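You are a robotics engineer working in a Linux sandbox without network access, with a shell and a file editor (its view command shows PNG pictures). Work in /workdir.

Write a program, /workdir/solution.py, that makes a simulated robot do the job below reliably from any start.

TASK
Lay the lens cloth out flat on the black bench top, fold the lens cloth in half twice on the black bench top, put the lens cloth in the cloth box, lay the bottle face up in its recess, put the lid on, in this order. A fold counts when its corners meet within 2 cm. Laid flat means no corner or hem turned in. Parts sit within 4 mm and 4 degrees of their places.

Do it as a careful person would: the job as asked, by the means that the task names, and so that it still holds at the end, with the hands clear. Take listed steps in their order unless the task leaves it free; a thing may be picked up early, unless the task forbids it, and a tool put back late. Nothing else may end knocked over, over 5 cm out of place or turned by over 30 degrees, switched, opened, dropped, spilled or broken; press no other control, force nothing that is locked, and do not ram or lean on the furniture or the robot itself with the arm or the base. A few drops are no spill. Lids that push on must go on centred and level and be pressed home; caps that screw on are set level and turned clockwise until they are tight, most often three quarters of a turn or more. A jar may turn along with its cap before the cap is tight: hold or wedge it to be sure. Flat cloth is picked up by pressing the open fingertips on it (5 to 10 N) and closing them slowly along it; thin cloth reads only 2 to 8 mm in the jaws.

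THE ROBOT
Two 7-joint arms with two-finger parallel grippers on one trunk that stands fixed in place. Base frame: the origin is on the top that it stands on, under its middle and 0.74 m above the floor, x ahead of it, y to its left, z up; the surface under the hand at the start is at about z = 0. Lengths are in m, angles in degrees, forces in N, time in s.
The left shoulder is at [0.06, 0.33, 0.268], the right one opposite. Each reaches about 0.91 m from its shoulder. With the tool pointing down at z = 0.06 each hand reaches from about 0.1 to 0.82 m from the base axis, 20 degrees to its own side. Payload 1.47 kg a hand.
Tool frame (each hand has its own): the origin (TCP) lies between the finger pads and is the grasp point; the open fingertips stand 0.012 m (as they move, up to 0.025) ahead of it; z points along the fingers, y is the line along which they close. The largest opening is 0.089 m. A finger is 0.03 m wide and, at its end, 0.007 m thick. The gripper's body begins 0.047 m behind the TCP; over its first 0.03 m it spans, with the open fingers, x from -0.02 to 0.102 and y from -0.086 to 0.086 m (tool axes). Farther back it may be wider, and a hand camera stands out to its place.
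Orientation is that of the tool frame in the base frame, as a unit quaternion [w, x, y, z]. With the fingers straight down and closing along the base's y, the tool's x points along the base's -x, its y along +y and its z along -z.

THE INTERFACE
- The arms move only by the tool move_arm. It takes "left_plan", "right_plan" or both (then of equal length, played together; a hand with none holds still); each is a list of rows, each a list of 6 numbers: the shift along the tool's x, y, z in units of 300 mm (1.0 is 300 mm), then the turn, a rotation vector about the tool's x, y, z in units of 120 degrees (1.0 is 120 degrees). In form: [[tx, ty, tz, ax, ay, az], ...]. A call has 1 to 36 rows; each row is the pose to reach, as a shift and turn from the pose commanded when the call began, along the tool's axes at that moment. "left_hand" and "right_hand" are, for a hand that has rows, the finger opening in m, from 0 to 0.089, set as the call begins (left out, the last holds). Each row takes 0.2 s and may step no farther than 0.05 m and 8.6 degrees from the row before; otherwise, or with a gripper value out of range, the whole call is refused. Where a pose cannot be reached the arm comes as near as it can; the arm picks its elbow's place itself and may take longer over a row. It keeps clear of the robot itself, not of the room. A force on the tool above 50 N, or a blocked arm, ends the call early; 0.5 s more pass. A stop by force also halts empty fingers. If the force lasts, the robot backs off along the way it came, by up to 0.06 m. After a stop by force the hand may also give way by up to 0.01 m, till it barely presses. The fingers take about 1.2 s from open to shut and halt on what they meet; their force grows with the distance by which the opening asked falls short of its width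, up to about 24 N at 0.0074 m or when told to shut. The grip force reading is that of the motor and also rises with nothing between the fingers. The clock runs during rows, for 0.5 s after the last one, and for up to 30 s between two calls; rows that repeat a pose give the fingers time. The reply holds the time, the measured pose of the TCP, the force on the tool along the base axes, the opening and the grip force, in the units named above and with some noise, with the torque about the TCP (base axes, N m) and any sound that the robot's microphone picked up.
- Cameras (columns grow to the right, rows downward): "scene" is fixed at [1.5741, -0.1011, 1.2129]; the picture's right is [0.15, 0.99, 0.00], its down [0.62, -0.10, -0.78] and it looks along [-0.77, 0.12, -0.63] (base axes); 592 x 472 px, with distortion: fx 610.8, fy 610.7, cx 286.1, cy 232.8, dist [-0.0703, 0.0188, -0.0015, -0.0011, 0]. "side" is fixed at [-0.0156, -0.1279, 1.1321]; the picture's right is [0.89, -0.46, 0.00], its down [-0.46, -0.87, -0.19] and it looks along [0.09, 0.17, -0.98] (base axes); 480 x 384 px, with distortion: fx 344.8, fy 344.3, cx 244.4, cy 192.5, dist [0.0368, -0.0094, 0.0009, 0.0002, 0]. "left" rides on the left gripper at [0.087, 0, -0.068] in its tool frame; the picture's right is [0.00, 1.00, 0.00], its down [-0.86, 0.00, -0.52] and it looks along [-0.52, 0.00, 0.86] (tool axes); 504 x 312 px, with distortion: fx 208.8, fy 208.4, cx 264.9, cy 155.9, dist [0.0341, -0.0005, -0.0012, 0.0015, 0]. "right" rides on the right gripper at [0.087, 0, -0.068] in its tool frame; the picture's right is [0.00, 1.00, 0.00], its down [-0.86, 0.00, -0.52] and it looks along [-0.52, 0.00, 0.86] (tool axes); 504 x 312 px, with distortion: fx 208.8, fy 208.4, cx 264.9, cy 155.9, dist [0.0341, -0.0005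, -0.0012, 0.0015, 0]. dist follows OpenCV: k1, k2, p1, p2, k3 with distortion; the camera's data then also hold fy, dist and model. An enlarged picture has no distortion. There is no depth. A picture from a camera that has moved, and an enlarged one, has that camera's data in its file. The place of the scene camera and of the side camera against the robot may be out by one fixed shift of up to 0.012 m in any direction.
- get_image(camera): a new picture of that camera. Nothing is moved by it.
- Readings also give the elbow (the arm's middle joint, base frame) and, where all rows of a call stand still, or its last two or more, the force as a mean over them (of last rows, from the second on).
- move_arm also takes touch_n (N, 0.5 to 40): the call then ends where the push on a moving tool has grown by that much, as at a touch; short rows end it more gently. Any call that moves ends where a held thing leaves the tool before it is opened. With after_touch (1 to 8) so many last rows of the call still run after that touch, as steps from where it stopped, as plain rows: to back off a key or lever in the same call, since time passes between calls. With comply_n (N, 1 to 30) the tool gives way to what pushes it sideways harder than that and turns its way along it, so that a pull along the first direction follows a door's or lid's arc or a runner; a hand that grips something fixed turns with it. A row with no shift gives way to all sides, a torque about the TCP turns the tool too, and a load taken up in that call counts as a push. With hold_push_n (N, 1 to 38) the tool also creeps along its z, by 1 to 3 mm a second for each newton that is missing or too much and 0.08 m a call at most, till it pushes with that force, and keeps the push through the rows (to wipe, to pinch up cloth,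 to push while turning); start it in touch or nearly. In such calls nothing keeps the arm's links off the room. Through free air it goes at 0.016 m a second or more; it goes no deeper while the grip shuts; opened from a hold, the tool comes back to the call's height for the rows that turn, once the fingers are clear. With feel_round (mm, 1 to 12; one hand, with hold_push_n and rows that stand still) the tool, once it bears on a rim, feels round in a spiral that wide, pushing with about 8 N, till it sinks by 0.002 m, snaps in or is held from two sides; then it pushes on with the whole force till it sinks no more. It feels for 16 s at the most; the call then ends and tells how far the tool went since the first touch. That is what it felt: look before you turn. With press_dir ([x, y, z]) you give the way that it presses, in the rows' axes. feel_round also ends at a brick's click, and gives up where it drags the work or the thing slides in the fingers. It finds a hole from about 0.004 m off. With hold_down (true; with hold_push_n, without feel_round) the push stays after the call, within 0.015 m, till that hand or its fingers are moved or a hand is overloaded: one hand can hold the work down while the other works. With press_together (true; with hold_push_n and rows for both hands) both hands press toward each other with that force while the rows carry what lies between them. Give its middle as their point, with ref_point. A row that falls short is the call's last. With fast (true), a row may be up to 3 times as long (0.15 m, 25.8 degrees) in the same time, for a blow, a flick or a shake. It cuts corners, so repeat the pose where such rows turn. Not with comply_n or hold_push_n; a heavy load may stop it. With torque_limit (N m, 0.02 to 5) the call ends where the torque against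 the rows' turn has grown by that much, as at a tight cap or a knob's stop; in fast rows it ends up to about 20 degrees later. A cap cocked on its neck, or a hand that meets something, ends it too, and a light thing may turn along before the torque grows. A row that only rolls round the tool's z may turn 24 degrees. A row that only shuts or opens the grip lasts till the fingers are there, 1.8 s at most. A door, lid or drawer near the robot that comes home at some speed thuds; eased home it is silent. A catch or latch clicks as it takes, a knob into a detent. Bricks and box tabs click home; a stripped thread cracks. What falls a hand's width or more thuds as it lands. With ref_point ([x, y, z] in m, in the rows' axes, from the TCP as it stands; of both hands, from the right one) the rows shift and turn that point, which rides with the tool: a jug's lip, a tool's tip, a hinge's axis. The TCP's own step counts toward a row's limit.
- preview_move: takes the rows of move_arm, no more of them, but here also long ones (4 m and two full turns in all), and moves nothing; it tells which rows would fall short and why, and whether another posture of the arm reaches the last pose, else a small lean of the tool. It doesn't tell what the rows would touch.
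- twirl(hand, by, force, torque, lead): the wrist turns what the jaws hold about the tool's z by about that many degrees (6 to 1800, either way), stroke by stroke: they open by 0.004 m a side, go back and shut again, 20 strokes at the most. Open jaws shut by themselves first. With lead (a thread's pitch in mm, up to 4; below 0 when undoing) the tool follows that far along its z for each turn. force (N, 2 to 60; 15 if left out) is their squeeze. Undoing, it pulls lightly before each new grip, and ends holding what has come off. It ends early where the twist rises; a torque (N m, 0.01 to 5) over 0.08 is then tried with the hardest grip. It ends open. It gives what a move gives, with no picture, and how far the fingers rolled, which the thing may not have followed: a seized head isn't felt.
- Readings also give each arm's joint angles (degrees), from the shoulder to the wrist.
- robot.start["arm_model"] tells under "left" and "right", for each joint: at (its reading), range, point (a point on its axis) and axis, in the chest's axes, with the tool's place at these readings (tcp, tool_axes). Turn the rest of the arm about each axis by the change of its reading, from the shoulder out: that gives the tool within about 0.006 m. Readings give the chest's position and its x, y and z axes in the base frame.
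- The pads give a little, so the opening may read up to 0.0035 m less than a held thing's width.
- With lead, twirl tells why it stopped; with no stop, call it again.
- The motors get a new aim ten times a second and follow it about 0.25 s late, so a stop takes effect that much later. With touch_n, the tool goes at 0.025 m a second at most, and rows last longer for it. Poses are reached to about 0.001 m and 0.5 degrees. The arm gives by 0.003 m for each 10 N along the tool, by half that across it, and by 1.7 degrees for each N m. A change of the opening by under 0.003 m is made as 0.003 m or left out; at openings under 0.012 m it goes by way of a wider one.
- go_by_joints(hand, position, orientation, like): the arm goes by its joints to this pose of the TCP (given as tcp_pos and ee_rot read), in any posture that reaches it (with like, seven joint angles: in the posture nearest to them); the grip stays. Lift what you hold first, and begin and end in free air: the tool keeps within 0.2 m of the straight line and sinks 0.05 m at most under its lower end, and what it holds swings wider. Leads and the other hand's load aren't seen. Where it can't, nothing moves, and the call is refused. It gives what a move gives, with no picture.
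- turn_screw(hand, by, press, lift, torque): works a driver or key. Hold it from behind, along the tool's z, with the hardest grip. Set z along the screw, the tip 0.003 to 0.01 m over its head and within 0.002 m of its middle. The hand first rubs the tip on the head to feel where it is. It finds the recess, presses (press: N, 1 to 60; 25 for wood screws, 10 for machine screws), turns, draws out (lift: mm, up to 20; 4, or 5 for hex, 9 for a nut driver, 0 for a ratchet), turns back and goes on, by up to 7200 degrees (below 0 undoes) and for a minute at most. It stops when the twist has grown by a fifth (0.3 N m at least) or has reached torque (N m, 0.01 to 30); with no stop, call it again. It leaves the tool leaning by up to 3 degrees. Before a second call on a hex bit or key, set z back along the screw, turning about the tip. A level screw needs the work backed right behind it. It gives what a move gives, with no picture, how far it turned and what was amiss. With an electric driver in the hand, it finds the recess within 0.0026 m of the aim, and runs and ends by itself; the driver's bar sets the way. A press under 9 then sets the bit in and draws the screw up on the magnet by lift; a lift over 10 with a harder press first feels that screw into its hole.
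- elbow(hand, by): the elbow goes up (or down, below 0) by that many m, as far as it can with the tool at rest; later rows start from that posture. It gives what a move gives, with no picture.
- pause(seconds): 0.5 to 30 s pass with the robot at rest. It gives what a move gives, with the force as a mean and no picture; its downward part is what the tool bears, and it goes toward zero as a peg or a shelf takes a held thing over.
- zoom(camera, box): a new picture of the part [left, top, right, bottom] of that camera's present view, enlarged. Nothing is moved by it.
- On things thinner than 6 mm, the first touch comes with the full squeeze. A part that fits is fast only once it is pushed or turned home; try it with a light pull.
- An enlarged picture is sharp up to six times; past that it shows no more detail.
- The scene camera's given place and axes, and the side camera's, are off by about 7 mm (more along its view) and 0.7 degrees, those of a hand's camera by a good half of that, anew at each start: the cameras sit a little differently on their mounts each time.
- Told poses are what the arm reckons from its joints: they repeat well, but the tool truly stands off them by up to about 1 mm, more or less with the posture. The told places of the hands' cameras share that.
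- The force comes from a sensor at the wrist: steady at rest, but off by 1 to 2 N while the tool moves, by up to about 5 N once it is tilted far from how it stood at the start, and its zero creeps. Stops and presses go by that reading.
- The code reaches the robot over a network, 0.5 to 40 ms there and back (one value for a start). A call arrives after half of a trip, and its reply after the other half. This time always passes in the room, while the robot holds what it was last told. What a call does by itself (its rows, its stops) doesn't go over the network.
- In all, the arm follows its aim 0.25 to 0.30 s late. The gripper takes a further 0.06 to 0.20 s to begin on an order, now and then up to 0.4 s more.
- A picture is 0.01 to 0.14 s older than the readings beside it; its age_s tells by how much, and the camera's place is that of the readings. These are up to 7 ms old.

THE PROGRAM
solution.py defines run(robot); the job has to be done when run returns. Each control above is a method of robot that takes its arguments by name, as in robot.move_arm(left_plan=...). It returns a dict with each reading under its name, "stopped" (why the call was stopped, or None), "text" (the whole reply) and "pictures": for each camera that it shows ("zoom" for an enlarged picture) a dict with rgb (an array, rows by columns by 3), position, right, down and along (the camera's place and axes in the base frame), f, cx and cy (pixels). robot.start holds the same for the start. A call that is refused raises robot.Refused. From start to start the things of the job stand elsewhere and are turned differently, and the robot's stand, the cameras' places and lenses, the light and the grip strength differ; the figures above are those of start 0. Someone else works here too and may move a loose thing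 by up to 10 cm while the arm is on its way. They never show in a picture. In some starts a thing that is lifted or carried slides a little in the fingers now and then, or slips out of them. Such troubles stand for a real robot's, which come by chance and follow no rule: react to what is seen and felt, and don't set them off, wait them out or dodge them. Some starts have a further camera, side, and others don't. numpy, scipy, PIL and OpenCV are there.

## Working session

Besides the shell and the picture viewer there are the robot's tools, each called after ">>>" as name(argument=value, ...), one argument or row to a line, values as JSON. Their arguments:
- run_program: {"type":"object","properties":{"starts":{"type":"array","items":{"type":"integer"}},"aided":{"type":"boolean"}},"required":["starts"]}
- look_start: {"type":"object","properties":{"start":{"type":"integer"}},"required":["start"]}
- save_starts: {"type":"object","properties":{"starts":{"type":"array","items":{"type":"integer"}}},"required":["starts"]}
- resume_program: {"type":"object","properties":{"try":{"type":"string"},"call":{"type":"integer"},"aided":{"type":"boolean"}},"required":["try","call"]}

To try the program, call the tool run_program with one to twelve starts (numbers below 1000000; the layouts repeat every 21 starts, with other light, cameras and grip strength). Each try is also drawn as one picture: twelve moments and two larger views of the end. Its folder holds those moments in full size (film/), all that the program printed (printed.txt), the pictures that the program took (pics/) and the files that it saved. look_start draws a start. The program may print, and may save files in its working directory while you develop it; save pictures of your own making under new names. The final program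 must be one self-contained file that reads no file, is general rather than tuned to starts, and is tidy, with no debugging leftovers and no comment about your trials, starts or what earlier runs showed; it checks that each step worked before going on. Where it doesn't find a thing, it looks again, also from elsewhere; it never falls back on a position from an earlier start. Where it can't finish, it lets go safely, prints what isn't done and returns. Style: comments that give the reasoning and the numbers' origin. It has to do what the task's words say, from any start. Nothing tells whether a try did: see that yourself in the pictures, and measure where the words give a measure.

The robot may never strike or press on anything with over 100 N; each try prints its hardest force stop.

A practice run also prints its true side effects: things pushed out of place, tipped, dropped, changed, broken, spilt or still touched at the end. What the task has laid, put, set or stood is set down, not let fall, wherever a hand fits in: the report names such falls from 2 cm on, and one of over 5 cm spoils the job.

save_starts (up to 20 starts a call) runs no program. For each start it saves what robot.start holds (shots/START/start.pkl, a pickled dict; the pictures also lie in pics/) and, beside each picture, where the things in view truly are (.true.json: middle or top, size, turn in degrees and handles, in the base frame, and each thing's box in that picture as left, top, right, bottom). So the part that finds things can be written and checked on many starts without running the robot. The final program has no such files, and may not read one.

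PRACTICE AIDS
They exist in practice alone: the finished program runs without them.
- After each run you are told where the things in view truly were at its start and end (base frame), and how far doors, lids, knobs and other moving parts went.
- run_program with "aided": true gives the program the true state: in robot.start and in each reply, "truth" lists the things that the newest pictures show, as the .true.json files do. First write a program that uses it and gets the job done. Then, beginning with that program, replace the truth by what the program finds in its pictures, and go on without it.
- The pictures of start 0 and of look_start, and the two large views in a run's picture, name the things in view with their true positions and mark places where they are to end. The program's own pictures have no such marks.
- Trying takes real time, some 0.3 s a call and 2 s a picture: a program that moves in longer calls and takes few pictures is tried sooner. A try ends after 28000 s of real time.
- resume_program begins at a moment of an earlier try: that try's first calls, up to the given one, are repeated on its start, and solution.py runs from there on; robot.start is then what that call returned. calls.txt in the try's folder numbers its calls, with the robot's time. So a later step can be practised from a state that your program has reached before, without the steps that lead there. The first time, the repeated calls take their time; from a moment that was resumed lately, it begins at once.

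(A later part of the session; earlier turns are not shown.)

```bash
cd /workdir && cat src/30_sight.py
```

```text
# -------------------------------------------------------------------- sight
# The colour tests compare channels with each other, so they hold in any light.
def is_yellow(r, g, b):
    return (np.minimum(r, g) - b > 0.3 * np.maximum(r, g) + 6) & (g > 0.68 * r) & (g < 1.25 * r)


def is_blue(r, g, b):
    return (b - r > 0.24 * b + 5) & (b > 1.02 * g) & (g > r)


def is_green(r, g, b):
    return (g - r > 0.14 * g + 6) & (g > 1.03 * b)


class View:
    """An undistorted picture and the place it was taken from."""

    def __init__(self, picture, cast=1.0):
        self.rgb = cv2.GaussianBlur((picture["rgb"] / cast).astype(np.float32), (0, 0), 0.8)
        self.position = np.array(picture["position"])
        self.axes = np.array([picture["right"], picture["down"], picture["along"]])
        self.f, self.middle = picture["f"], np.array([picture["cx"], picture["cy"]])
        # where a thing's outline is not its own: along the frame, and at the fingers
        self.blind = np.ones(self.rgb.shape[:2], np.uint8)
        self.blind[3:-3, 3:-3] = 0

    def remounted(self, error):
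        """This view with the camera shifted and turned (m, rad, along its own axes)."""
        view = copy.copy(self)
        view.position = self.position + error[:3] @ self.axes
        view.axes = Rot.from_rotvec(error[3:]).as_matrix().T @ self.axes
        return view

    def pixels(self, points):
        rays = (np.asarray(points) - self.position) @ self.axes.T
        return self.middle + self.f * rays[..., :2] / np.maximum(rays[..., 2:], 1e-3)

    def on_plane(self, pixels, z):
        rays = np.c_[(pixels - self.middle) / self.f, np.ones(len(pixels))] @ self.axes
        return self.position[:2] + rays[:, :2] * (z - self.position[2]) / np.minimum(rays[:, 2:], -0.05)

    def colours(self, pixels):
        pixels = pixels.astype(np.float32)
        return cv2.remap(self.rgb, pixels[..., 0], pixels[..., 1], cv2.INTER_LINEAR, borderMode=cv2.BORDER_REPLICATE)

    def sample(self, frame, along, across, z):
        """The colours, as (r, g, b), on a grid of points given in a thing's frame."""
        u, v = np.meshgrid(along, across, indexing="ij")
        xy = frame[:2] + u[..., None] * towards(frame[2]) + v[..., None] * towards(frame[2] + 90)
        return np.moveaxis(self.colours(self.pixels(np.dstack([xy, np.full(u.shape, z)]))), 2, 0)

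    def patches(self, colour, z, least):
        """The patches of that colour with at least that area at the height z, largest first, as
        (area, outline in pixels, which of these pixels are truly the patch's edge)."""
        mask = colour(*np.moveaxis(self.rgb, 2, 0)).astype(np.uint8)
        found = []
        for contour in cv2.findContours(mask, cv2.RETR_EXTERNAL, cv2.CHAIN_APPROX_NONE)[0]:
            edge = contour[:, 0]
            area = cv2.contourArea(self.on_plane(edge, z).astype(np.float32))
            if area >= least and len(edge) >= 12:
                found.append((area, self._sharpened(edge), self.blind[edge[:, 1], edge[:, 0]] == 0))
        return sorted(found, key=lambda patch: -patch[0])

    def _sharpened(self, edge):
        """Moves each pixel of an outline across it, to where the colour changes fastest."""
        normals = (np.roll(edge, -3, axis=0) - np.roll(edge, 3, axis=0))[:, ::-1] * [1, -1]
        normals = normals / np.maximum(np.linalg.norm(normals, axis=1, keepdims=True), 1)
        steps = np.arange(-3, 3.1, 0.5)
        profiles = self.colours(edge[:, None] + steps[:, None] * normals[:, None])
        weights = np.sum(np.diff(profiles, axis=1) ** 2, axis=2) ** 2 + 1e-6
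        return edge + normals * (weights @ (steps[1:] - 0.25) / weights.sum(axis=1))[:, None]


Sight = namedtuple("Sight", "frame lift edge")
FEW_PIXELS = 70  # across a patch that is too small to be measured


class Thing:
    """A rigid thing. It is found by a coloured part that is an upright rectangular block.
    A frame is (x, y, yaw), with yaw along the length."""
    name = colour = length = width = bottom = top = None
    size = None      # length, width and height of the whole thing
    rounding = 0.0
    seat = (0.0, 0, 0.0)
    close_up = 0.35  # the camera's height for a measurement

    def misses(self, view, edge, frame, lift=0.0):
        """By how much the rays through these edge pixels miss the block's outline."""
        return np.min([outside(view.on_plane(edge, z + lift), frame, self.length, self.width, self.rounding)
                       for z in np.linspace(self.bottom, self.top, 3)], axis=0)

    def _fit(self, view, edge, lift):
        """Fits x, y, yaw and lift; the lift shows in how large the block looks, if it fills enough pixels."""
        held = 0.04 if np.ptp(edge, axis=0).max() > FEW_PIXELS else 2.0
        middle, _, yaw = cv2.minAreaRect(view.on_plane(edge, self.top + lift).astype(np.float32))
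        bounds = [-np.inf] * 3 + [-0.025], [np.inf] * 3 + [0.085]
        fits = []
        for turn in (0, 90):
            x = np.r_[middle, yaw + turn, lift]
            for scale in (0.05 * self.width, 0.015 * self.width):
                fit = least_squares(lambda x: np.r_[self.misses(view, edge, x[:3], x[3]), held * (x[3] - lift)], x,
                                    loss="cauchy", f_scale=scale, x_scale=[0.001, 0.001, 0.5, 0.002], bounds=bounds)
                x = fit.x
            fits.append(fit)
        return min(fits, key=lambda f: f.cost)

    def spot(self, view, lift=0.0):
        """A sight of the thing, or None if the view does not show it. It is expected to stand
        that much above the bench."""
        full = self.length * self.width
        for area, edge, true in view.patches(self.colour, self.top + lift, 0.35 * full):
            # a block's outline is convex: dents in it come from glare, or from things in front
            hull = cv2.convexHull(edge.astype(np.float32))
            true = true & [cv2.pointPolygonTest(hull, tuple(pixel), True) < 3 for pixel in edge]
            if area < 2 * full and true.mean() > 0.3:
                edge = edge[true][::1 + true.sum() // 300]
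                fit = self._fit(view, edge, lift)
                if np.mean(np.abs(fit.fun) < 0.04 * self.width + 0.002) > 0.65:
                    frame = self.recognise(view, fit.x[:3], fit.x[3])
                    if frame is not None:
                        return Sight(frame, fit.x[3], edge)
        return None

    def glimpse(self, view):
        """Where in a wide view the thing may be, as (frame, lift). A patch of its colour that is too
        small to be told is worth a closer look as well."""
        seen = self.spot(view)
        if seen is not None:
            return seen[:2]
        full = self.length * self.width
        for area, edge, _ in view.patches(self.colour, self.top, 0.25 * full):
            middle = view.on_plane(edge, self.top).mean(axis=0)
            if area < 2.5 * full and np.ptp(edge, axis=0).max() < FEW_PIXELS and WALL_X < middle[0] < BENCH_FRONT:
                return np.r_[middle, 0], 0.0
        return None, 0.0

    def recognise(self, view, block, lift):
        """The thing's frame, given its block's, or None if that block is something else."""
        raise NotImplementedError


# The kit's sizes are as measured on it.
class Box(Thing):
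    """Its yaw points from the bottle's end, which holds dark foam, to the cloth's end."""
    name, colour = "box", staticmethod(is_blue)
    length, width, bottom, top, rounding = 0.28, 0.21, 0.0, 0.05, 0.005
    size = (0.28, 0.21, 0.05)

    def recognise(self, view, block, lift):
        for frame in (block, block + [0, 0, 180]):
            r, g, b = view.sample(frame, np.linspace(-0.11, -0.08, 5), [-0.08, -0.07, 0.07, 0.08], 0.02)
            if np.mean(~is_blue(r, g, b) & ~is_yellow(r, g, b)) > 0.5:
                return np.r_[frame[:2], wrap(frame[2])]
        return None


class Lid(Thing):
    """A plate on a low lip, with a dark knob in its middle."""
    name, colour = "lid", staticmethod(is_blue)
    length, width, bottom, top = 0.284, 0.214, 0.008, 0.012
    size = (0.284, 0.214, 0.012)
    # It is held by the knob: that is so thick, the fingertips stay so high, and the hand may be so turned.
    thickness, tips_at, turns = 0.034, 0.015, (0, 90, 180, 270)
    # Its seat: so far along the box, so turned against it, and so high (the box's height less the lip).
    seat = (0.0, 0, 0.042)
    seated_within = 0.002  # with one side of its lip on the box's rim it stands 4 mm high
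    spare_in_box = 0.02

    def recognise(self, view, block, lift):
        knob = is_blue(*view.sample(block, [-0.004, 0.004], [-0.004, 0.004], 0.034 + lift))
        plate = is_blue(*view.sample(block, [-0.1, -0.08, 0.08, 0.1], [-0.07, 0.07], self.top + lift))
        return block if knob.mean() < 0.5 and plate.mean() > 0.7 else None


class Bottle(Thing):
    """Found by its green label. Its yaw points to the cap."""
    name, colour = "bottle", staticmethod(is_green)
    length, width, bottom, top = 0.050, 0.022, 0.028, 0.028
    size = (0.108, 0.034, 0.028)
    thickness, tips_at, turns = 0.034, 0.008, (0, 180)
    seat = (-0.100, 90, 0.004)
    seated_within = 0.004  # with one end on the foam it stands 7 mm high
    spare_in_box = 0.007   # the box's walls leave the fingers no more
    close_up = 0.24
    label_offset = 0.016  # from the label's middle to the bottle's

    def recognise(self, view, block, lift):
        z = self.top + lift
        rim = view.sample(block, [-0.031, 0.031], [-0.006, 0.006], z)
        if np.median(rim[0]) < 1.3 * view.sample(block, [-0.022, 0.022], [-0.009, 0.009], z)[0].mean():
            return None  # no white body round it

        def cap_ahead(frame):
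            # The label reads towards the cap, and its lower line is the longer one. Also the
            # cap is darker than the bench.
            ends = np.r_[np.linspace(-0.02, -0.013, 8), np.linspace(0.013, 0.02, 8)]
            line = view.sample(frame, ends, np.linspace(-0.006, -0.002, 5), z)[0].mean()
            cap = view.sample(frame, np.linspace(0.048, 0.064, 5), np.linspace(-0.008, 0.008, 5), 0.02 + lift).mean()
            return np.log(line + 1) - 0.3 * np.log(cap + 1)

        frame = max((block, block + [0, 0, 180]), key=cap_ahead)
        return np.r_[frame[:2] + self.label_offset * towards(frame[2]), wrap(frame[2])]


BOX, LID, BOTTLE = Box(), Lid(), Bottle()
COMPARTMENT = 0.038  # how far along the box the middle of the cloth's compartment lies
# Where the hands look when they search; each view shows some 0.3 m round its place.
SEARCH = {"left": [(0.3, 0.36), (0.3, 0.05), (0.25, 0.58), (0.15, 0.1)],
          "right": [(0.3, -0.36), (0.17, -0.13), (0.17, -0.54), (0.35, 0.0)]}


class Eyes:
    """Takes pictures with the hands' cameras and corrects for how these truly sit."""

    def __init__(self, arms):
        self.arms = arms
        self.lens = {h: arms.robot.get_image(camera=h)["pictures"][h] for h in HANDS}
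        self.cast = {h: self._cast(self.lens[h]["rgb"]) for h in HANDS}
        self.error = {h: np.zeros(6) for h in HANDS}

    @staticmethod
    def _cast(rgb):
        """The camera's colour cast, from the bench top, which is the commonest dark grey."""
        pixels = rgb.reshape(-1, 3).astype(float)
        light = pixels.max(axis=1)
        grey = np.median(pixels[(light > 35) & (light < 130) & (np.ptp(pixels, axis=1) < 0.25 * light)], axis=0)
        return grey / grey.mean() * [1.015, 1, 0.985]  # the bench itself is slightly bluish

    def snap(self, hand, point=None, radius=None):
        """A picture, enlarged to the ball of that radius round the point if one is given."""
        lens = self.lens[hand]
        size = np.array(lens["rgb"].shape[1::-1])
        tcp, rot = self.arms.frame(hand)
        box = np.r_[0, 0, size]
        if point is not None:
            ray = CAMERA_AXES @ (rot.inv().apply(point - tcp) - CAMERA)
            middle = np.clip([lens["cx"], lens["cy"]] + lens["f"] * ray[:2] / ray[2], 0, size)
            half = max(lens["f"] * radius / ray[2], 20)
            box = np.r_[np.maximum(middle - half, 0), np.minimum(middle + half, size)]
        picture = self.arms.robot.zoom(camera=hand, box=[int(v) for v in box])["pictures"]["zoom"]
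        view = View(picture, self.cast[hand]).remounted(self.error[hand])
        gap = self.arms.opening(hand) / 2
        tip = 0.028 - 0.28 * gap  # the fingers draw back as they open
        for side in (-1, 1):
            corners = [[x, side * (gap + y), z] for x in (-0.019, 0.019)
                       for y, z in ((-0.004, tip), (0.012, tip), (-0.004, -0.04), (0.04, -0.04))]
            hull = cv2.convexHull(view.pixels(tcp + rot.apply(corners)).astype(np.int32))
            cv2.fillConvexPoly(view.blind, hull, 1)
        return view

    def look(self, hand, xy, height, radius, *yaws):
        """Brings the hand's camera over xy, with one of these yaws if any are given, and takes a picture."""
        arms = self.arms
        yaws = yaws or arms.arm[hand].heading(xy) + np.array([0, -45, 45, -90, 90])

        def approach(higher):
            q = arms.view_pose(hand, xy, height + higher, yaws)
            if dist(arms.at(hand), q) > 0.01:
                arms.hop(hand, q)

        for higher in (0, 0.07, 0.14, 0.21):
            with suppress(Barred):  # the controller may object where the model does not
                if arms.can(approach, higher):
                    approach(higher)
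                    break
        else:
            approach(0)
        if arms.opening(hand) < 0.085:
            arms.grip([hand], 0.089)
        return None if arms.rehearsing else self.snap(hand, np.r_[xy, 0], radius)

    def find(self, hand, thing, guess=None, lift=0.0):
        """A sight of the thing from close by. Where it is not at the guess, the hand looks over
        its part of the bench from several places."""
        for place in [None] + SEARCH[hand]:
            try:
                if place is not None:
                    guess, lift = thing.glimpse(self.look(hand, np.array(place), 0.42, 0.3))
                for _ in range(3 if guess is not None else 0):
                    # Turned sideways the hand can look straight down, so that the box does not show under its lid.
                    yaws = self.arms.arm[hand].heading(guess) + np.array([-90, 90]) if lift > 0.03 else []
                    seen = thing.spot(self.look(hand, guess[:2], thing.close_up + lift, 0.55 * thing.length + 0.06, *yaws), lift)
                    if seen is None:
                        break
                    if dist(seen.frame[:2], guess[:2]) < 0.03:
                        return seen
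                    guess, lift = seen[:2]
            except Trouble as trouble:
                print(f"looking for the {thing.name}: {trouble}")
        raise Trouble(f"the {thing.name} is not to be seen")

    def calibrate(self, hand, thing, frame):
        """Each camera sits some 4 mm and half a degree off its told place. A thing of known size,
        seen from three sides, shows by how much: only the true mount makes the views agree."""
        heading = np.clip(self.arms.arm[hand].heading(frame), -30, 30)
        self.error[hand] = np.zeros(6)
        sights = []
        for turn, height in ((-75, 0.35), (0, 0.30), (75, 0.35)):
            view = self.look(hand, frame[:2], height, 0.21, heading + turn)
            seen = thing.spot(view)
            if seen is None:
                raise Trouble(f"the {thing.name} was not seen from all sides")
            sights.append((view, seen.edge))

        def misses(x):
            return np.concatenate([thing.misses(view.remounted(x[:6]), edge, x[6:]) for view, edge in sights])

        def costs(x, scale):
            # stray pixels saturate; all edges together count as 30 readings good to 0.5 mm
            edges = scale * np.arctan(misses(x) / scale)
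            return np.r_[edges / 0.0005 * np.sqrt(30 / len(edges)), x[:3] / [0.004, 0.004, 0.008], x[3:6] / np.radians(0.4)]

        x = np.r_[np.zeros(6), frame]
        for scale in (0.015, 0.004, 0.001):
            x = least_squares(costs, x, args=(scale,), x_scale=[.001] * 3 + [.003] * 3 + [.001, .001, .5]).x
        if np.mean(np.abs(misses(x)) < 0.002) < 0.8:
            raise Trouble(f"the views of the {thing.name} disagree")
        self.error[hand] = x[:6]
        return x[6:]
```

```bash
cd /workdir && cat src/40_cloth.py
```

```text
# -------------------------------------------------------------------- cloth
CLOTH = 0.315  # the length of a hem


class Outline:
    """The cloth's outline on the bench, anticlockwise, with a point for each millimetre.
    Folds inside it hardly show, so all judgements go by the outline alone."""

    def __init__(self, view, z=0.002):
        patches = view.patches(is_yellow, z, 0.0006)
        if not patches:
            raise Trouble("the cloth is not in view")
        self.area, edge, true = patches[0]
        self.eye = view.position
        ring = view.on_plane(edge, z)
        if cv2.contourArea(ring.astype(np.float32), True) < 0:
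            ring, true = ring[::-1], true[::-1]
        ring = gaussian_filter1d(ring, 1, axis=0, mode="wrap")
        way = np.r_[0, np.cumsum(np.linalg.norm(np.roll(ring, -1, axis=0) - ring, axis=1))][:-1]
        marks = np.arange(0, way[-1], 0.001)
        self.points = np.c_[np.interp(marks, way, ring[:, 0]), np.interp(marks, way, ring[:, 1])]
        self.true = np.interp(marks, way, true) > 0.5
        self.middle = (self.points.min(axis=0) + self.points.max(axis=0)) / 2
        self.share = self.area / CLOTH ** 2

    def bends(self, reach=25):
        """For each point the inner angle and its bisector, judged over so many mm to each side."""
        back, on = (np.roll(self.points, k, axis=0) - self.points for k in (reach, -reach))
        onward = np.degrees(np.arctan2(on[:, 1], on[:, 0]))
        angles = (np.degrees(np.arctan2(back[:, 1], back[:, 0])) - onward) % 360
        return angles, wrap(onward + angles / 2)

    def tip(self, index):
        angles, inward = self.bends()
        return Tip(self.points[index], inward[index], angles[index])

    def nearest(self, xy):
        return self.points[np.argmin(np.linalg.norm(self.points - xy, axis=1))]

    def farthest(self, direction, near):
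        """The tip that reaches farthest that way within 4 cm of near; on a plain edge, the nearest point."""
        away = np.linalg.norm(self.points - near, axis=1)
        return self.tip(int(np.argmax(self.points @ towards(direction) - 0.25 * away - (away > 0.04) - ~self.true)))

    def tips(self, widest=135):
        """The outline's tips, in order."""
        angles = self.bends()[0]
        sharpest = minimum_filter1d(angles, 61, mode="wrap")
        return [self.tip(i) for i in np.flatnonzero((angles == sharpest) & (angles < widest) & self.true)]

    def fit(self, length, width):
        """How well the outline fits a piece of about that size. Old creases shorten the cloth and skew it
        a little, so each of the four sides is fitted by itself, starting from the best rectangle."""
        middle, (a, b), yaw = cv2.minAreaRect(self.points.astype(np.float32))
        on_bench = self.true & (self.points[:, 0] < BENCH_FRONT - 0.004)
        if (~on_bench).sum() > 100:  # a part hangs over the edge
            middle = (self.points[:, 0].min() + width / 2, middle[1])
        edge = self.points[on_bench if on_bench.sum() > 100 else slice(None)][::3]
        frame = least_squares(lambda f: outside(edge, f, length, width), np.r_[middle, yaw + 90 * (a < b)],
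                              loss="soft_l1", f_scale=0.003, x_scale=[.001, .001, .5]).x
        rectangle = corners_of(frame, length, width)

        def misses(corners):
            return np.max([(a - edge) @ left_of(unit(b - a)) for a, b in zip(corners, np.roll(corners, -1, axis=0))], axis=0)

        corners = least_squares(lambda x: np.r_[misses(x.reshape(4, 2)), 0.3 * (x - rectangle.ravel())], rectangle.ravel(),
                                loss="cauchy", f_scale=0.002, x_scale=0.001).x.reshape(4, 2)
        sides = np.linalg.norm(corners - np.roll(corners, -1, axis=0), axis=1)
        return Fit(frame, corners, np.abs(misses(corners)).max(), np.array([dist(self.nearest(c), c) for c in corners]),
                   sides - [length, width, length, width])


Tip = namedtuple("Tip", "xy inward angle")
# stray: how far the outline leaves the sides; gaps: how far it stays from each corner; excess: by how much each side is too long
Fit = namedtuple("Fit", "frame corners stray gaps excess")
```

```bash
cd /workdir && cat src/50_rigid.py
```

```text
# ------------------------------------------------------------- rigid things
Grip = namedtuple("Grip", "take held put")  # the poses for closing, for the thing upright in the fingers, and for its goal


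class Porter:
    """Finds and carries the box's lid and the bottle."""

    def __init__(self, arms, eyes):
        self.arms, self.eyes = arms, eyes
        self.things = arms.things

    def at_box(self, frame):
        return BOX in self.things and outside(frame[None, :2], self.things[BOX], *BOX.size[:2])[0] < 0.02

    def locate(self, thing, hand):
        """Measures where the thing now stands. If that hand does not find it, the other one searches."""
        guess = self.things.get(thing)
        lift = thing.seat[2] if guess is not None and self.at_box(guess) else 0.0
        for searcher in (hand, other(hand)):
            self.arms.park(other(searcher))
            try:
                seen = self.eyes.find(searcher, thing, guess, lift)
                self.things[thing] = seen.frame
                return seen
            except Trouble as trouble:
                print(f"{searcher} hand: {trouble}")
        raise Trouble(f"the {thing.name} was not found")

    def accounts_for(self, view):
        """Whether all that is blue or green in the working area belongs to a thing at its known place.
        Left of the box lie other people's things."""
        low, high = (WALL_X + 0.01, self.things[BOX][1] - 0.95), (BENCH_FRONT - 0.01, self.things[BOX][1] + 0.22)
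        for _, edge, _ in view.patches(is_blue, LID.top, 0.002) + view.patches(is_green, BOTTLE.top, 0.0006):
            away = np.min([outside(view.on_plane(edge, z), frame, *thing.size[:2])
                           for thing, frame in self.things.items() for z in (0, thing.size[2])], axis=0)
            inside = ((view.on_plane(edge, 0) > low) & (view.on_plane(edge, 0) < high)).all(axis=1)
            if inside.mean() > 0.6 and np.mean(inside & (away > 0.025)) > 0.15:
                return False
        return True

    def grips(self, hand, thing, seen, goals, floor):
        """Ways to take the thing and put it down at a goal, either way round, the best first. The hand
        leans as little as will do, and about the line of closing, so that the pads stay flat on the thing;
        leaning away from the camera lets that see what is held. Only in a tight place does it close
        rolled or turned askew; the thing then falls into line with the pads as they meet it."""
        arm = self.arms.arm[hand]

        def roomy(q, margin=0.008):
            return self.arms.suits(hand, q, margin) and self.arms.suits(hand, raised(q, q[2] + 0.025), margin)

        def cost(grip):
            lean = grip.held[4:] @ towards(grip.held[3])
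            return round(max(-lean, 3 * lean)), 2 * abs(grip.put[3] - grip.held[3]) + abs(grip.held[3] - arm.heading(grip.held))

        rough = thing is BOTTLE and floor == 0 and not self.at_box(seen.frame)
        liberties = product((0, 6, -6, 12, -12, 18, -18), (0, 18, -18, 35, -35)) if rough else [(0, 0)]
        for roll, askew in sorted(liberties, key=lambda degrees: 2.5 * abs(degrees[0]) + abs(degrees[1])):
            frame, holds = seen.frame + [0, 0, askew], []
            for lean, turn in product(range(-42, 34, 3), thing.turns):
                yaw = arm.yaw_near(frame, frame[2] + turn)
                held = pose(frame[:2], 0, yaw, lean * towards(yaw))
                held[2] = touch_height(held, thing.thickness) + thing.tips_at + seen.lift
                take = held + np.r_[0, 0, 0, 0, roll * towards(yaw + 90)]
                holds += [(take, held)] * int(roomy(take))
            for goal in goals if rough and roll == askew == 0 else goals[:12]:
                grips = []
                for (take, held), flip in product(holds, (0, 180)):
                    put = raised(moved(held, frame, goal + [0, 0, flip]), held[2] - seen.lift + floor)
                    grips.append(Grip(take, held, np.r_[put[:3], arm.yaw_near(put, put[3]), put[4:]]))
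                # the elbow drifts on the way to the box, which takes a further 8 mm of room
                free = (grip for grip in sorted(grips, key=cost) if roomy(grip.put, 0.016 if floor else 0.008))
                yield from islice(free, 1 if roll or askew else 8)

    def holds(self, hand, thing):
        return self.arms.rehearsing or abs(self.arms.opening(hand) - thing.thickness) < 0.004

    def pick_up(self, hand, thing, q, spare):
        """Closes the fingers on the thing, coming down with that much to spare between them."""
        arms = self.arms
        arms.hop(hand, arms.arm[hand].eased(raised(q, max(0.12, q[2] + 0.05))))
        arms.move({hand: raised(q, q[2] + 0.045)}, grip=thing.thickness + spare, rest=4)
        if arms.move({hand: [raised(q, q[2] + 0.025), q]}, touch_n=6):
            raise Trouble(f"the fingers met something above the {thing.name}")
        arms.grip([hand], 0.0)
        if not self.holds(hand, thing):
            raise Slip(f"the {thing.name} is not in the fingers")

    def swing(self, hand, thing, goal):
        """Takes the held thing to the goal pose, at that pose's height. Beside the arm's column it goes
        round that, and it is turned mostly where it is the farthest from it."""
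        arm = self.arms.arm[hand]
        pivot = np.r_[arm.shoulder[:2], 0]

        def to_front(q):
            excess = arm.heading(q) - np.clip(arm.heading(q), -45, 45)
            return [moved(q, pivot, pivot - [0, 0, turn]) for turn in np.linspace(0, excess, 1 + int(abs(excess) / 10 + 0.99))]

        out, back = to_front(raised(self.arms.at(hand), goal[2])), to_front(goal)[::-1]
        first, last = out[-1], back[0]
        turn = arm.yaw_near(last, last[3]) - first[3]
        across = []
        for t in np.linspace(0, 1, 3 + int(abs(turn) / 12))[1:-1]:
            share = t ** 2 if arm.radius(last) > arm.radius(first) else 1 - (1 - t) ** 2
            across.append(moved(first, np.r_[first[:2], 0], np.r_[first[:2] + t * (last - first)[:2], turn * share]))
        for leg in (out, across + back) if len(out) > 1 else (out + across + back,):
            self.arms.move({hand: leg}, step=0.03, exact=thing is LID)
            self.arms.elbow_up(hand)
        if not self.holds(hand, thing):
            raise Slip(f"the {thing.name} has slipped")

    def lower(self, hand, q):
        """Lowers the held thing until it stands. Returns how far above q that is."""
        self.arms.move({hand: raised(q, q[2] + 0.02)}, exact=True, step=0.02)
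        self.arms.move({hand: raised(q, q[2] - 0.006)}, exact=True, touch_n=5)
        return self.arms.at(hand)[2] - q[2]

    def seat(self, hand, thing, q):
        """Lowers the thing into its seat, which has some 3 mm of play. If it comes to stand high,
        on a rim, the hand tries 4 mm to each side, and stays where it got the lowest."""
        heights = {}
        for along, across in sorted(product((0, 0.004, -0.004), repeat=2), key=lambda step: np.hypot(*step)):
            offset = tuple(along * towards(q[3]) + across * towards(q[3] + 90))
            heights[offset] = self.lower(hand, shifted(q, offset))
            print("high", round(heights[offset], 4))
            if heights[offset] < thing.seated_within:
                return
            self.arms.rise([hand], q[2] + 0.02, exact=True)
        self.lower(hand, shifted(q, min(heights, key=heights.get)))

    def release(self, hand, thing, spare):
        self.arms.grip([hand], thing.thickness + spare)
        self.arms.move({hand: raised(self.arms.at(hand), self.arms.at(hand)[2] + 0.02)})
        self.arms.rise([hand], 0.135)

    def _transfer(self, hand, thing, grip, from_box, to_box, clearance):
        arms = self.arms
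        upright = touch_height(grip.held, thing.thickness) + thing.tips_at  # the TCP's height with the thing on the bench
        height = max(upright + (BOX.top + clearance if from_box or to_box else 0.045), grip.held[2] + 0.015)
        self.pick_up(hand, thing, grip.take, thing.spare_in_box if from_box else 0.03)
        self.swing(hand, thing, raised(grip.put, height))
        if to_box:
            self.seat(hand, thing, grip.put)
        else:
            self.lower(hand, grip.put)
        if to_box and thing is LID:
            arms.grip([hand], 0.0, rest=4, hold_push_n=15, press_dir=list(arms.frame(hand)[1].inv().apply([0, 0, -1])))
        self.release(hand, thing, thing.spare_in_box if to_box else 0.012)

    def carry(self, hand, thing, seen, goals):
        """Takes the thing to the first of the goals for which all moves are free. Returns whether there was one."""
        arms = self.arms
        arms.park(other(hand))
        from_box, to_box = self.at_box(seen.frame), self.at_box(goals[0])
        seen = seen._replace(lift=seen.lift if from_box or seen.lift > 0.004 else 0.0)
        with arms.working_on(thing, *[BOX] * int(from_box or to_box)) as frames:
            # A thing that tips or slides in the fingers would catch the box's rim, so it is carried as high as may be.
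            for grip, clearance in ((grip, clearance) for grip in islice(self.grips(hand, thing, seen, goals, thing.seat[2] * to_box), 150)
                                    for clearance in ((0.045, 0.025) if from_box or to_box else (0,))):
                if arms.can(self._transfer, hand, thing, grip, from_box, to_box, clearance):
                    try:
                        self._transfer(hand, thing, grip, from_box, to_box, clearance)
                    finally:
                        frames[thing] = np.r_[arms.at(hand)[:2], seen.frame[2] + arms.at(hand)[3] - grip.held[3]]
                        self._empty(hand, thing)
                    return True
        return False

    def _empty(self, hand, thing):
        """After a mishap: sets down what the hand still holds, right where it is, and clears the hand away."""
        arms = self.arms
        if arms.now[hand + "_grip_force"] > 5:
            if self.holds(hand, thing):
                arms.move({hand: raised(arms.at(hand), TIPS_DOWN)}, touch_n=5)
            self.release(hand, thing, thing.spare_in_box)
        arms.rise([hand], 0.135)

    def shift(self, thing, goals, will_do):
        """Puts the thing on the bench at one of the goals, unless the place where it stands will do."""
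        for _ in range(5):
            try:
                seen = self.locate(thing, self._nearer_hand(thing))
                if seen.lift < 0.004 and will_do(seen.frame):
                    return
                hand = self._nearer_hand(thing)
                if not any(self.carry(h, thing, seen, goals) for h in (hand, other(hand))):
                    break
            except Trouble as trouble:
                print(f"moving the {thing.name}: {trouble}")
        raise Trouble(f"the {thing.name} could not be moved")

    def _nearer_hand(self, thing):
        return "left" if self.things[thing][1] > 0 or self.at_box(self.things[thing]) else "right"

    def install(self, thing, middle):
        """Puts the thing on its seat at the box. Only the left hand reaches that from every start, so the
        thing first goes to the middle of the bench; there it also gets its turn."""
        along, turn, floor = thing.seat

        def seat():
            box = self.locate(BOX, "left").frame
            return np.r_[box[:2] + along * towards(box[2]), box[2] + turn]

        for _ in range(6):
            try:
                spots = self._free_spots(thing, np.r_[middle, self.things[BOX][2] + turn])
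                self.shift(thing, spots, lambda frame: any(dist(frame[:2], spot[:2]) < 0.02 and abs(wrap(frame[2] - spot[2], 180)) < 10
                                                           for spot in spots))
                goal = seat()
                if not self.carry("left", thing, self.locate(thing, "left"), [goal]):
                    raise Trouble("the way to the box is not free")
                seen = self.locate(thing, "left")
                if thing is BOTTLE:  # the box may have been moved meanwhile; under the lid, the height tells
                    goal = seat()
                print("seated", seen.frame - goal, seen.lift - floor)
                if -0.006 < seen.lift - floor < thing.seated_within and dist(seen.frame[:2], goal[:2]) < 0.012:
                    return
                print(f"the {thing.name} is not in its seat")
            except Trouble as trouble:
                print(f"placing the {thing.name}: {trouble}")
        raise Trouble(f"the {thing.name} would not go into its seat")

    def _free_spots(self, thing, wanted):
        spots = [wanted + [x, y, 0] for y in (0, -0.04, 0.04, -0.1, 0.1) for x in (0, -0.04)]
        return [spot for spot in spots if all(apart(spot, thing.size, frame, t.size) > 0.03
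                                              for t, frame in self.things.items() if t is not thing)] or [wanted]
```

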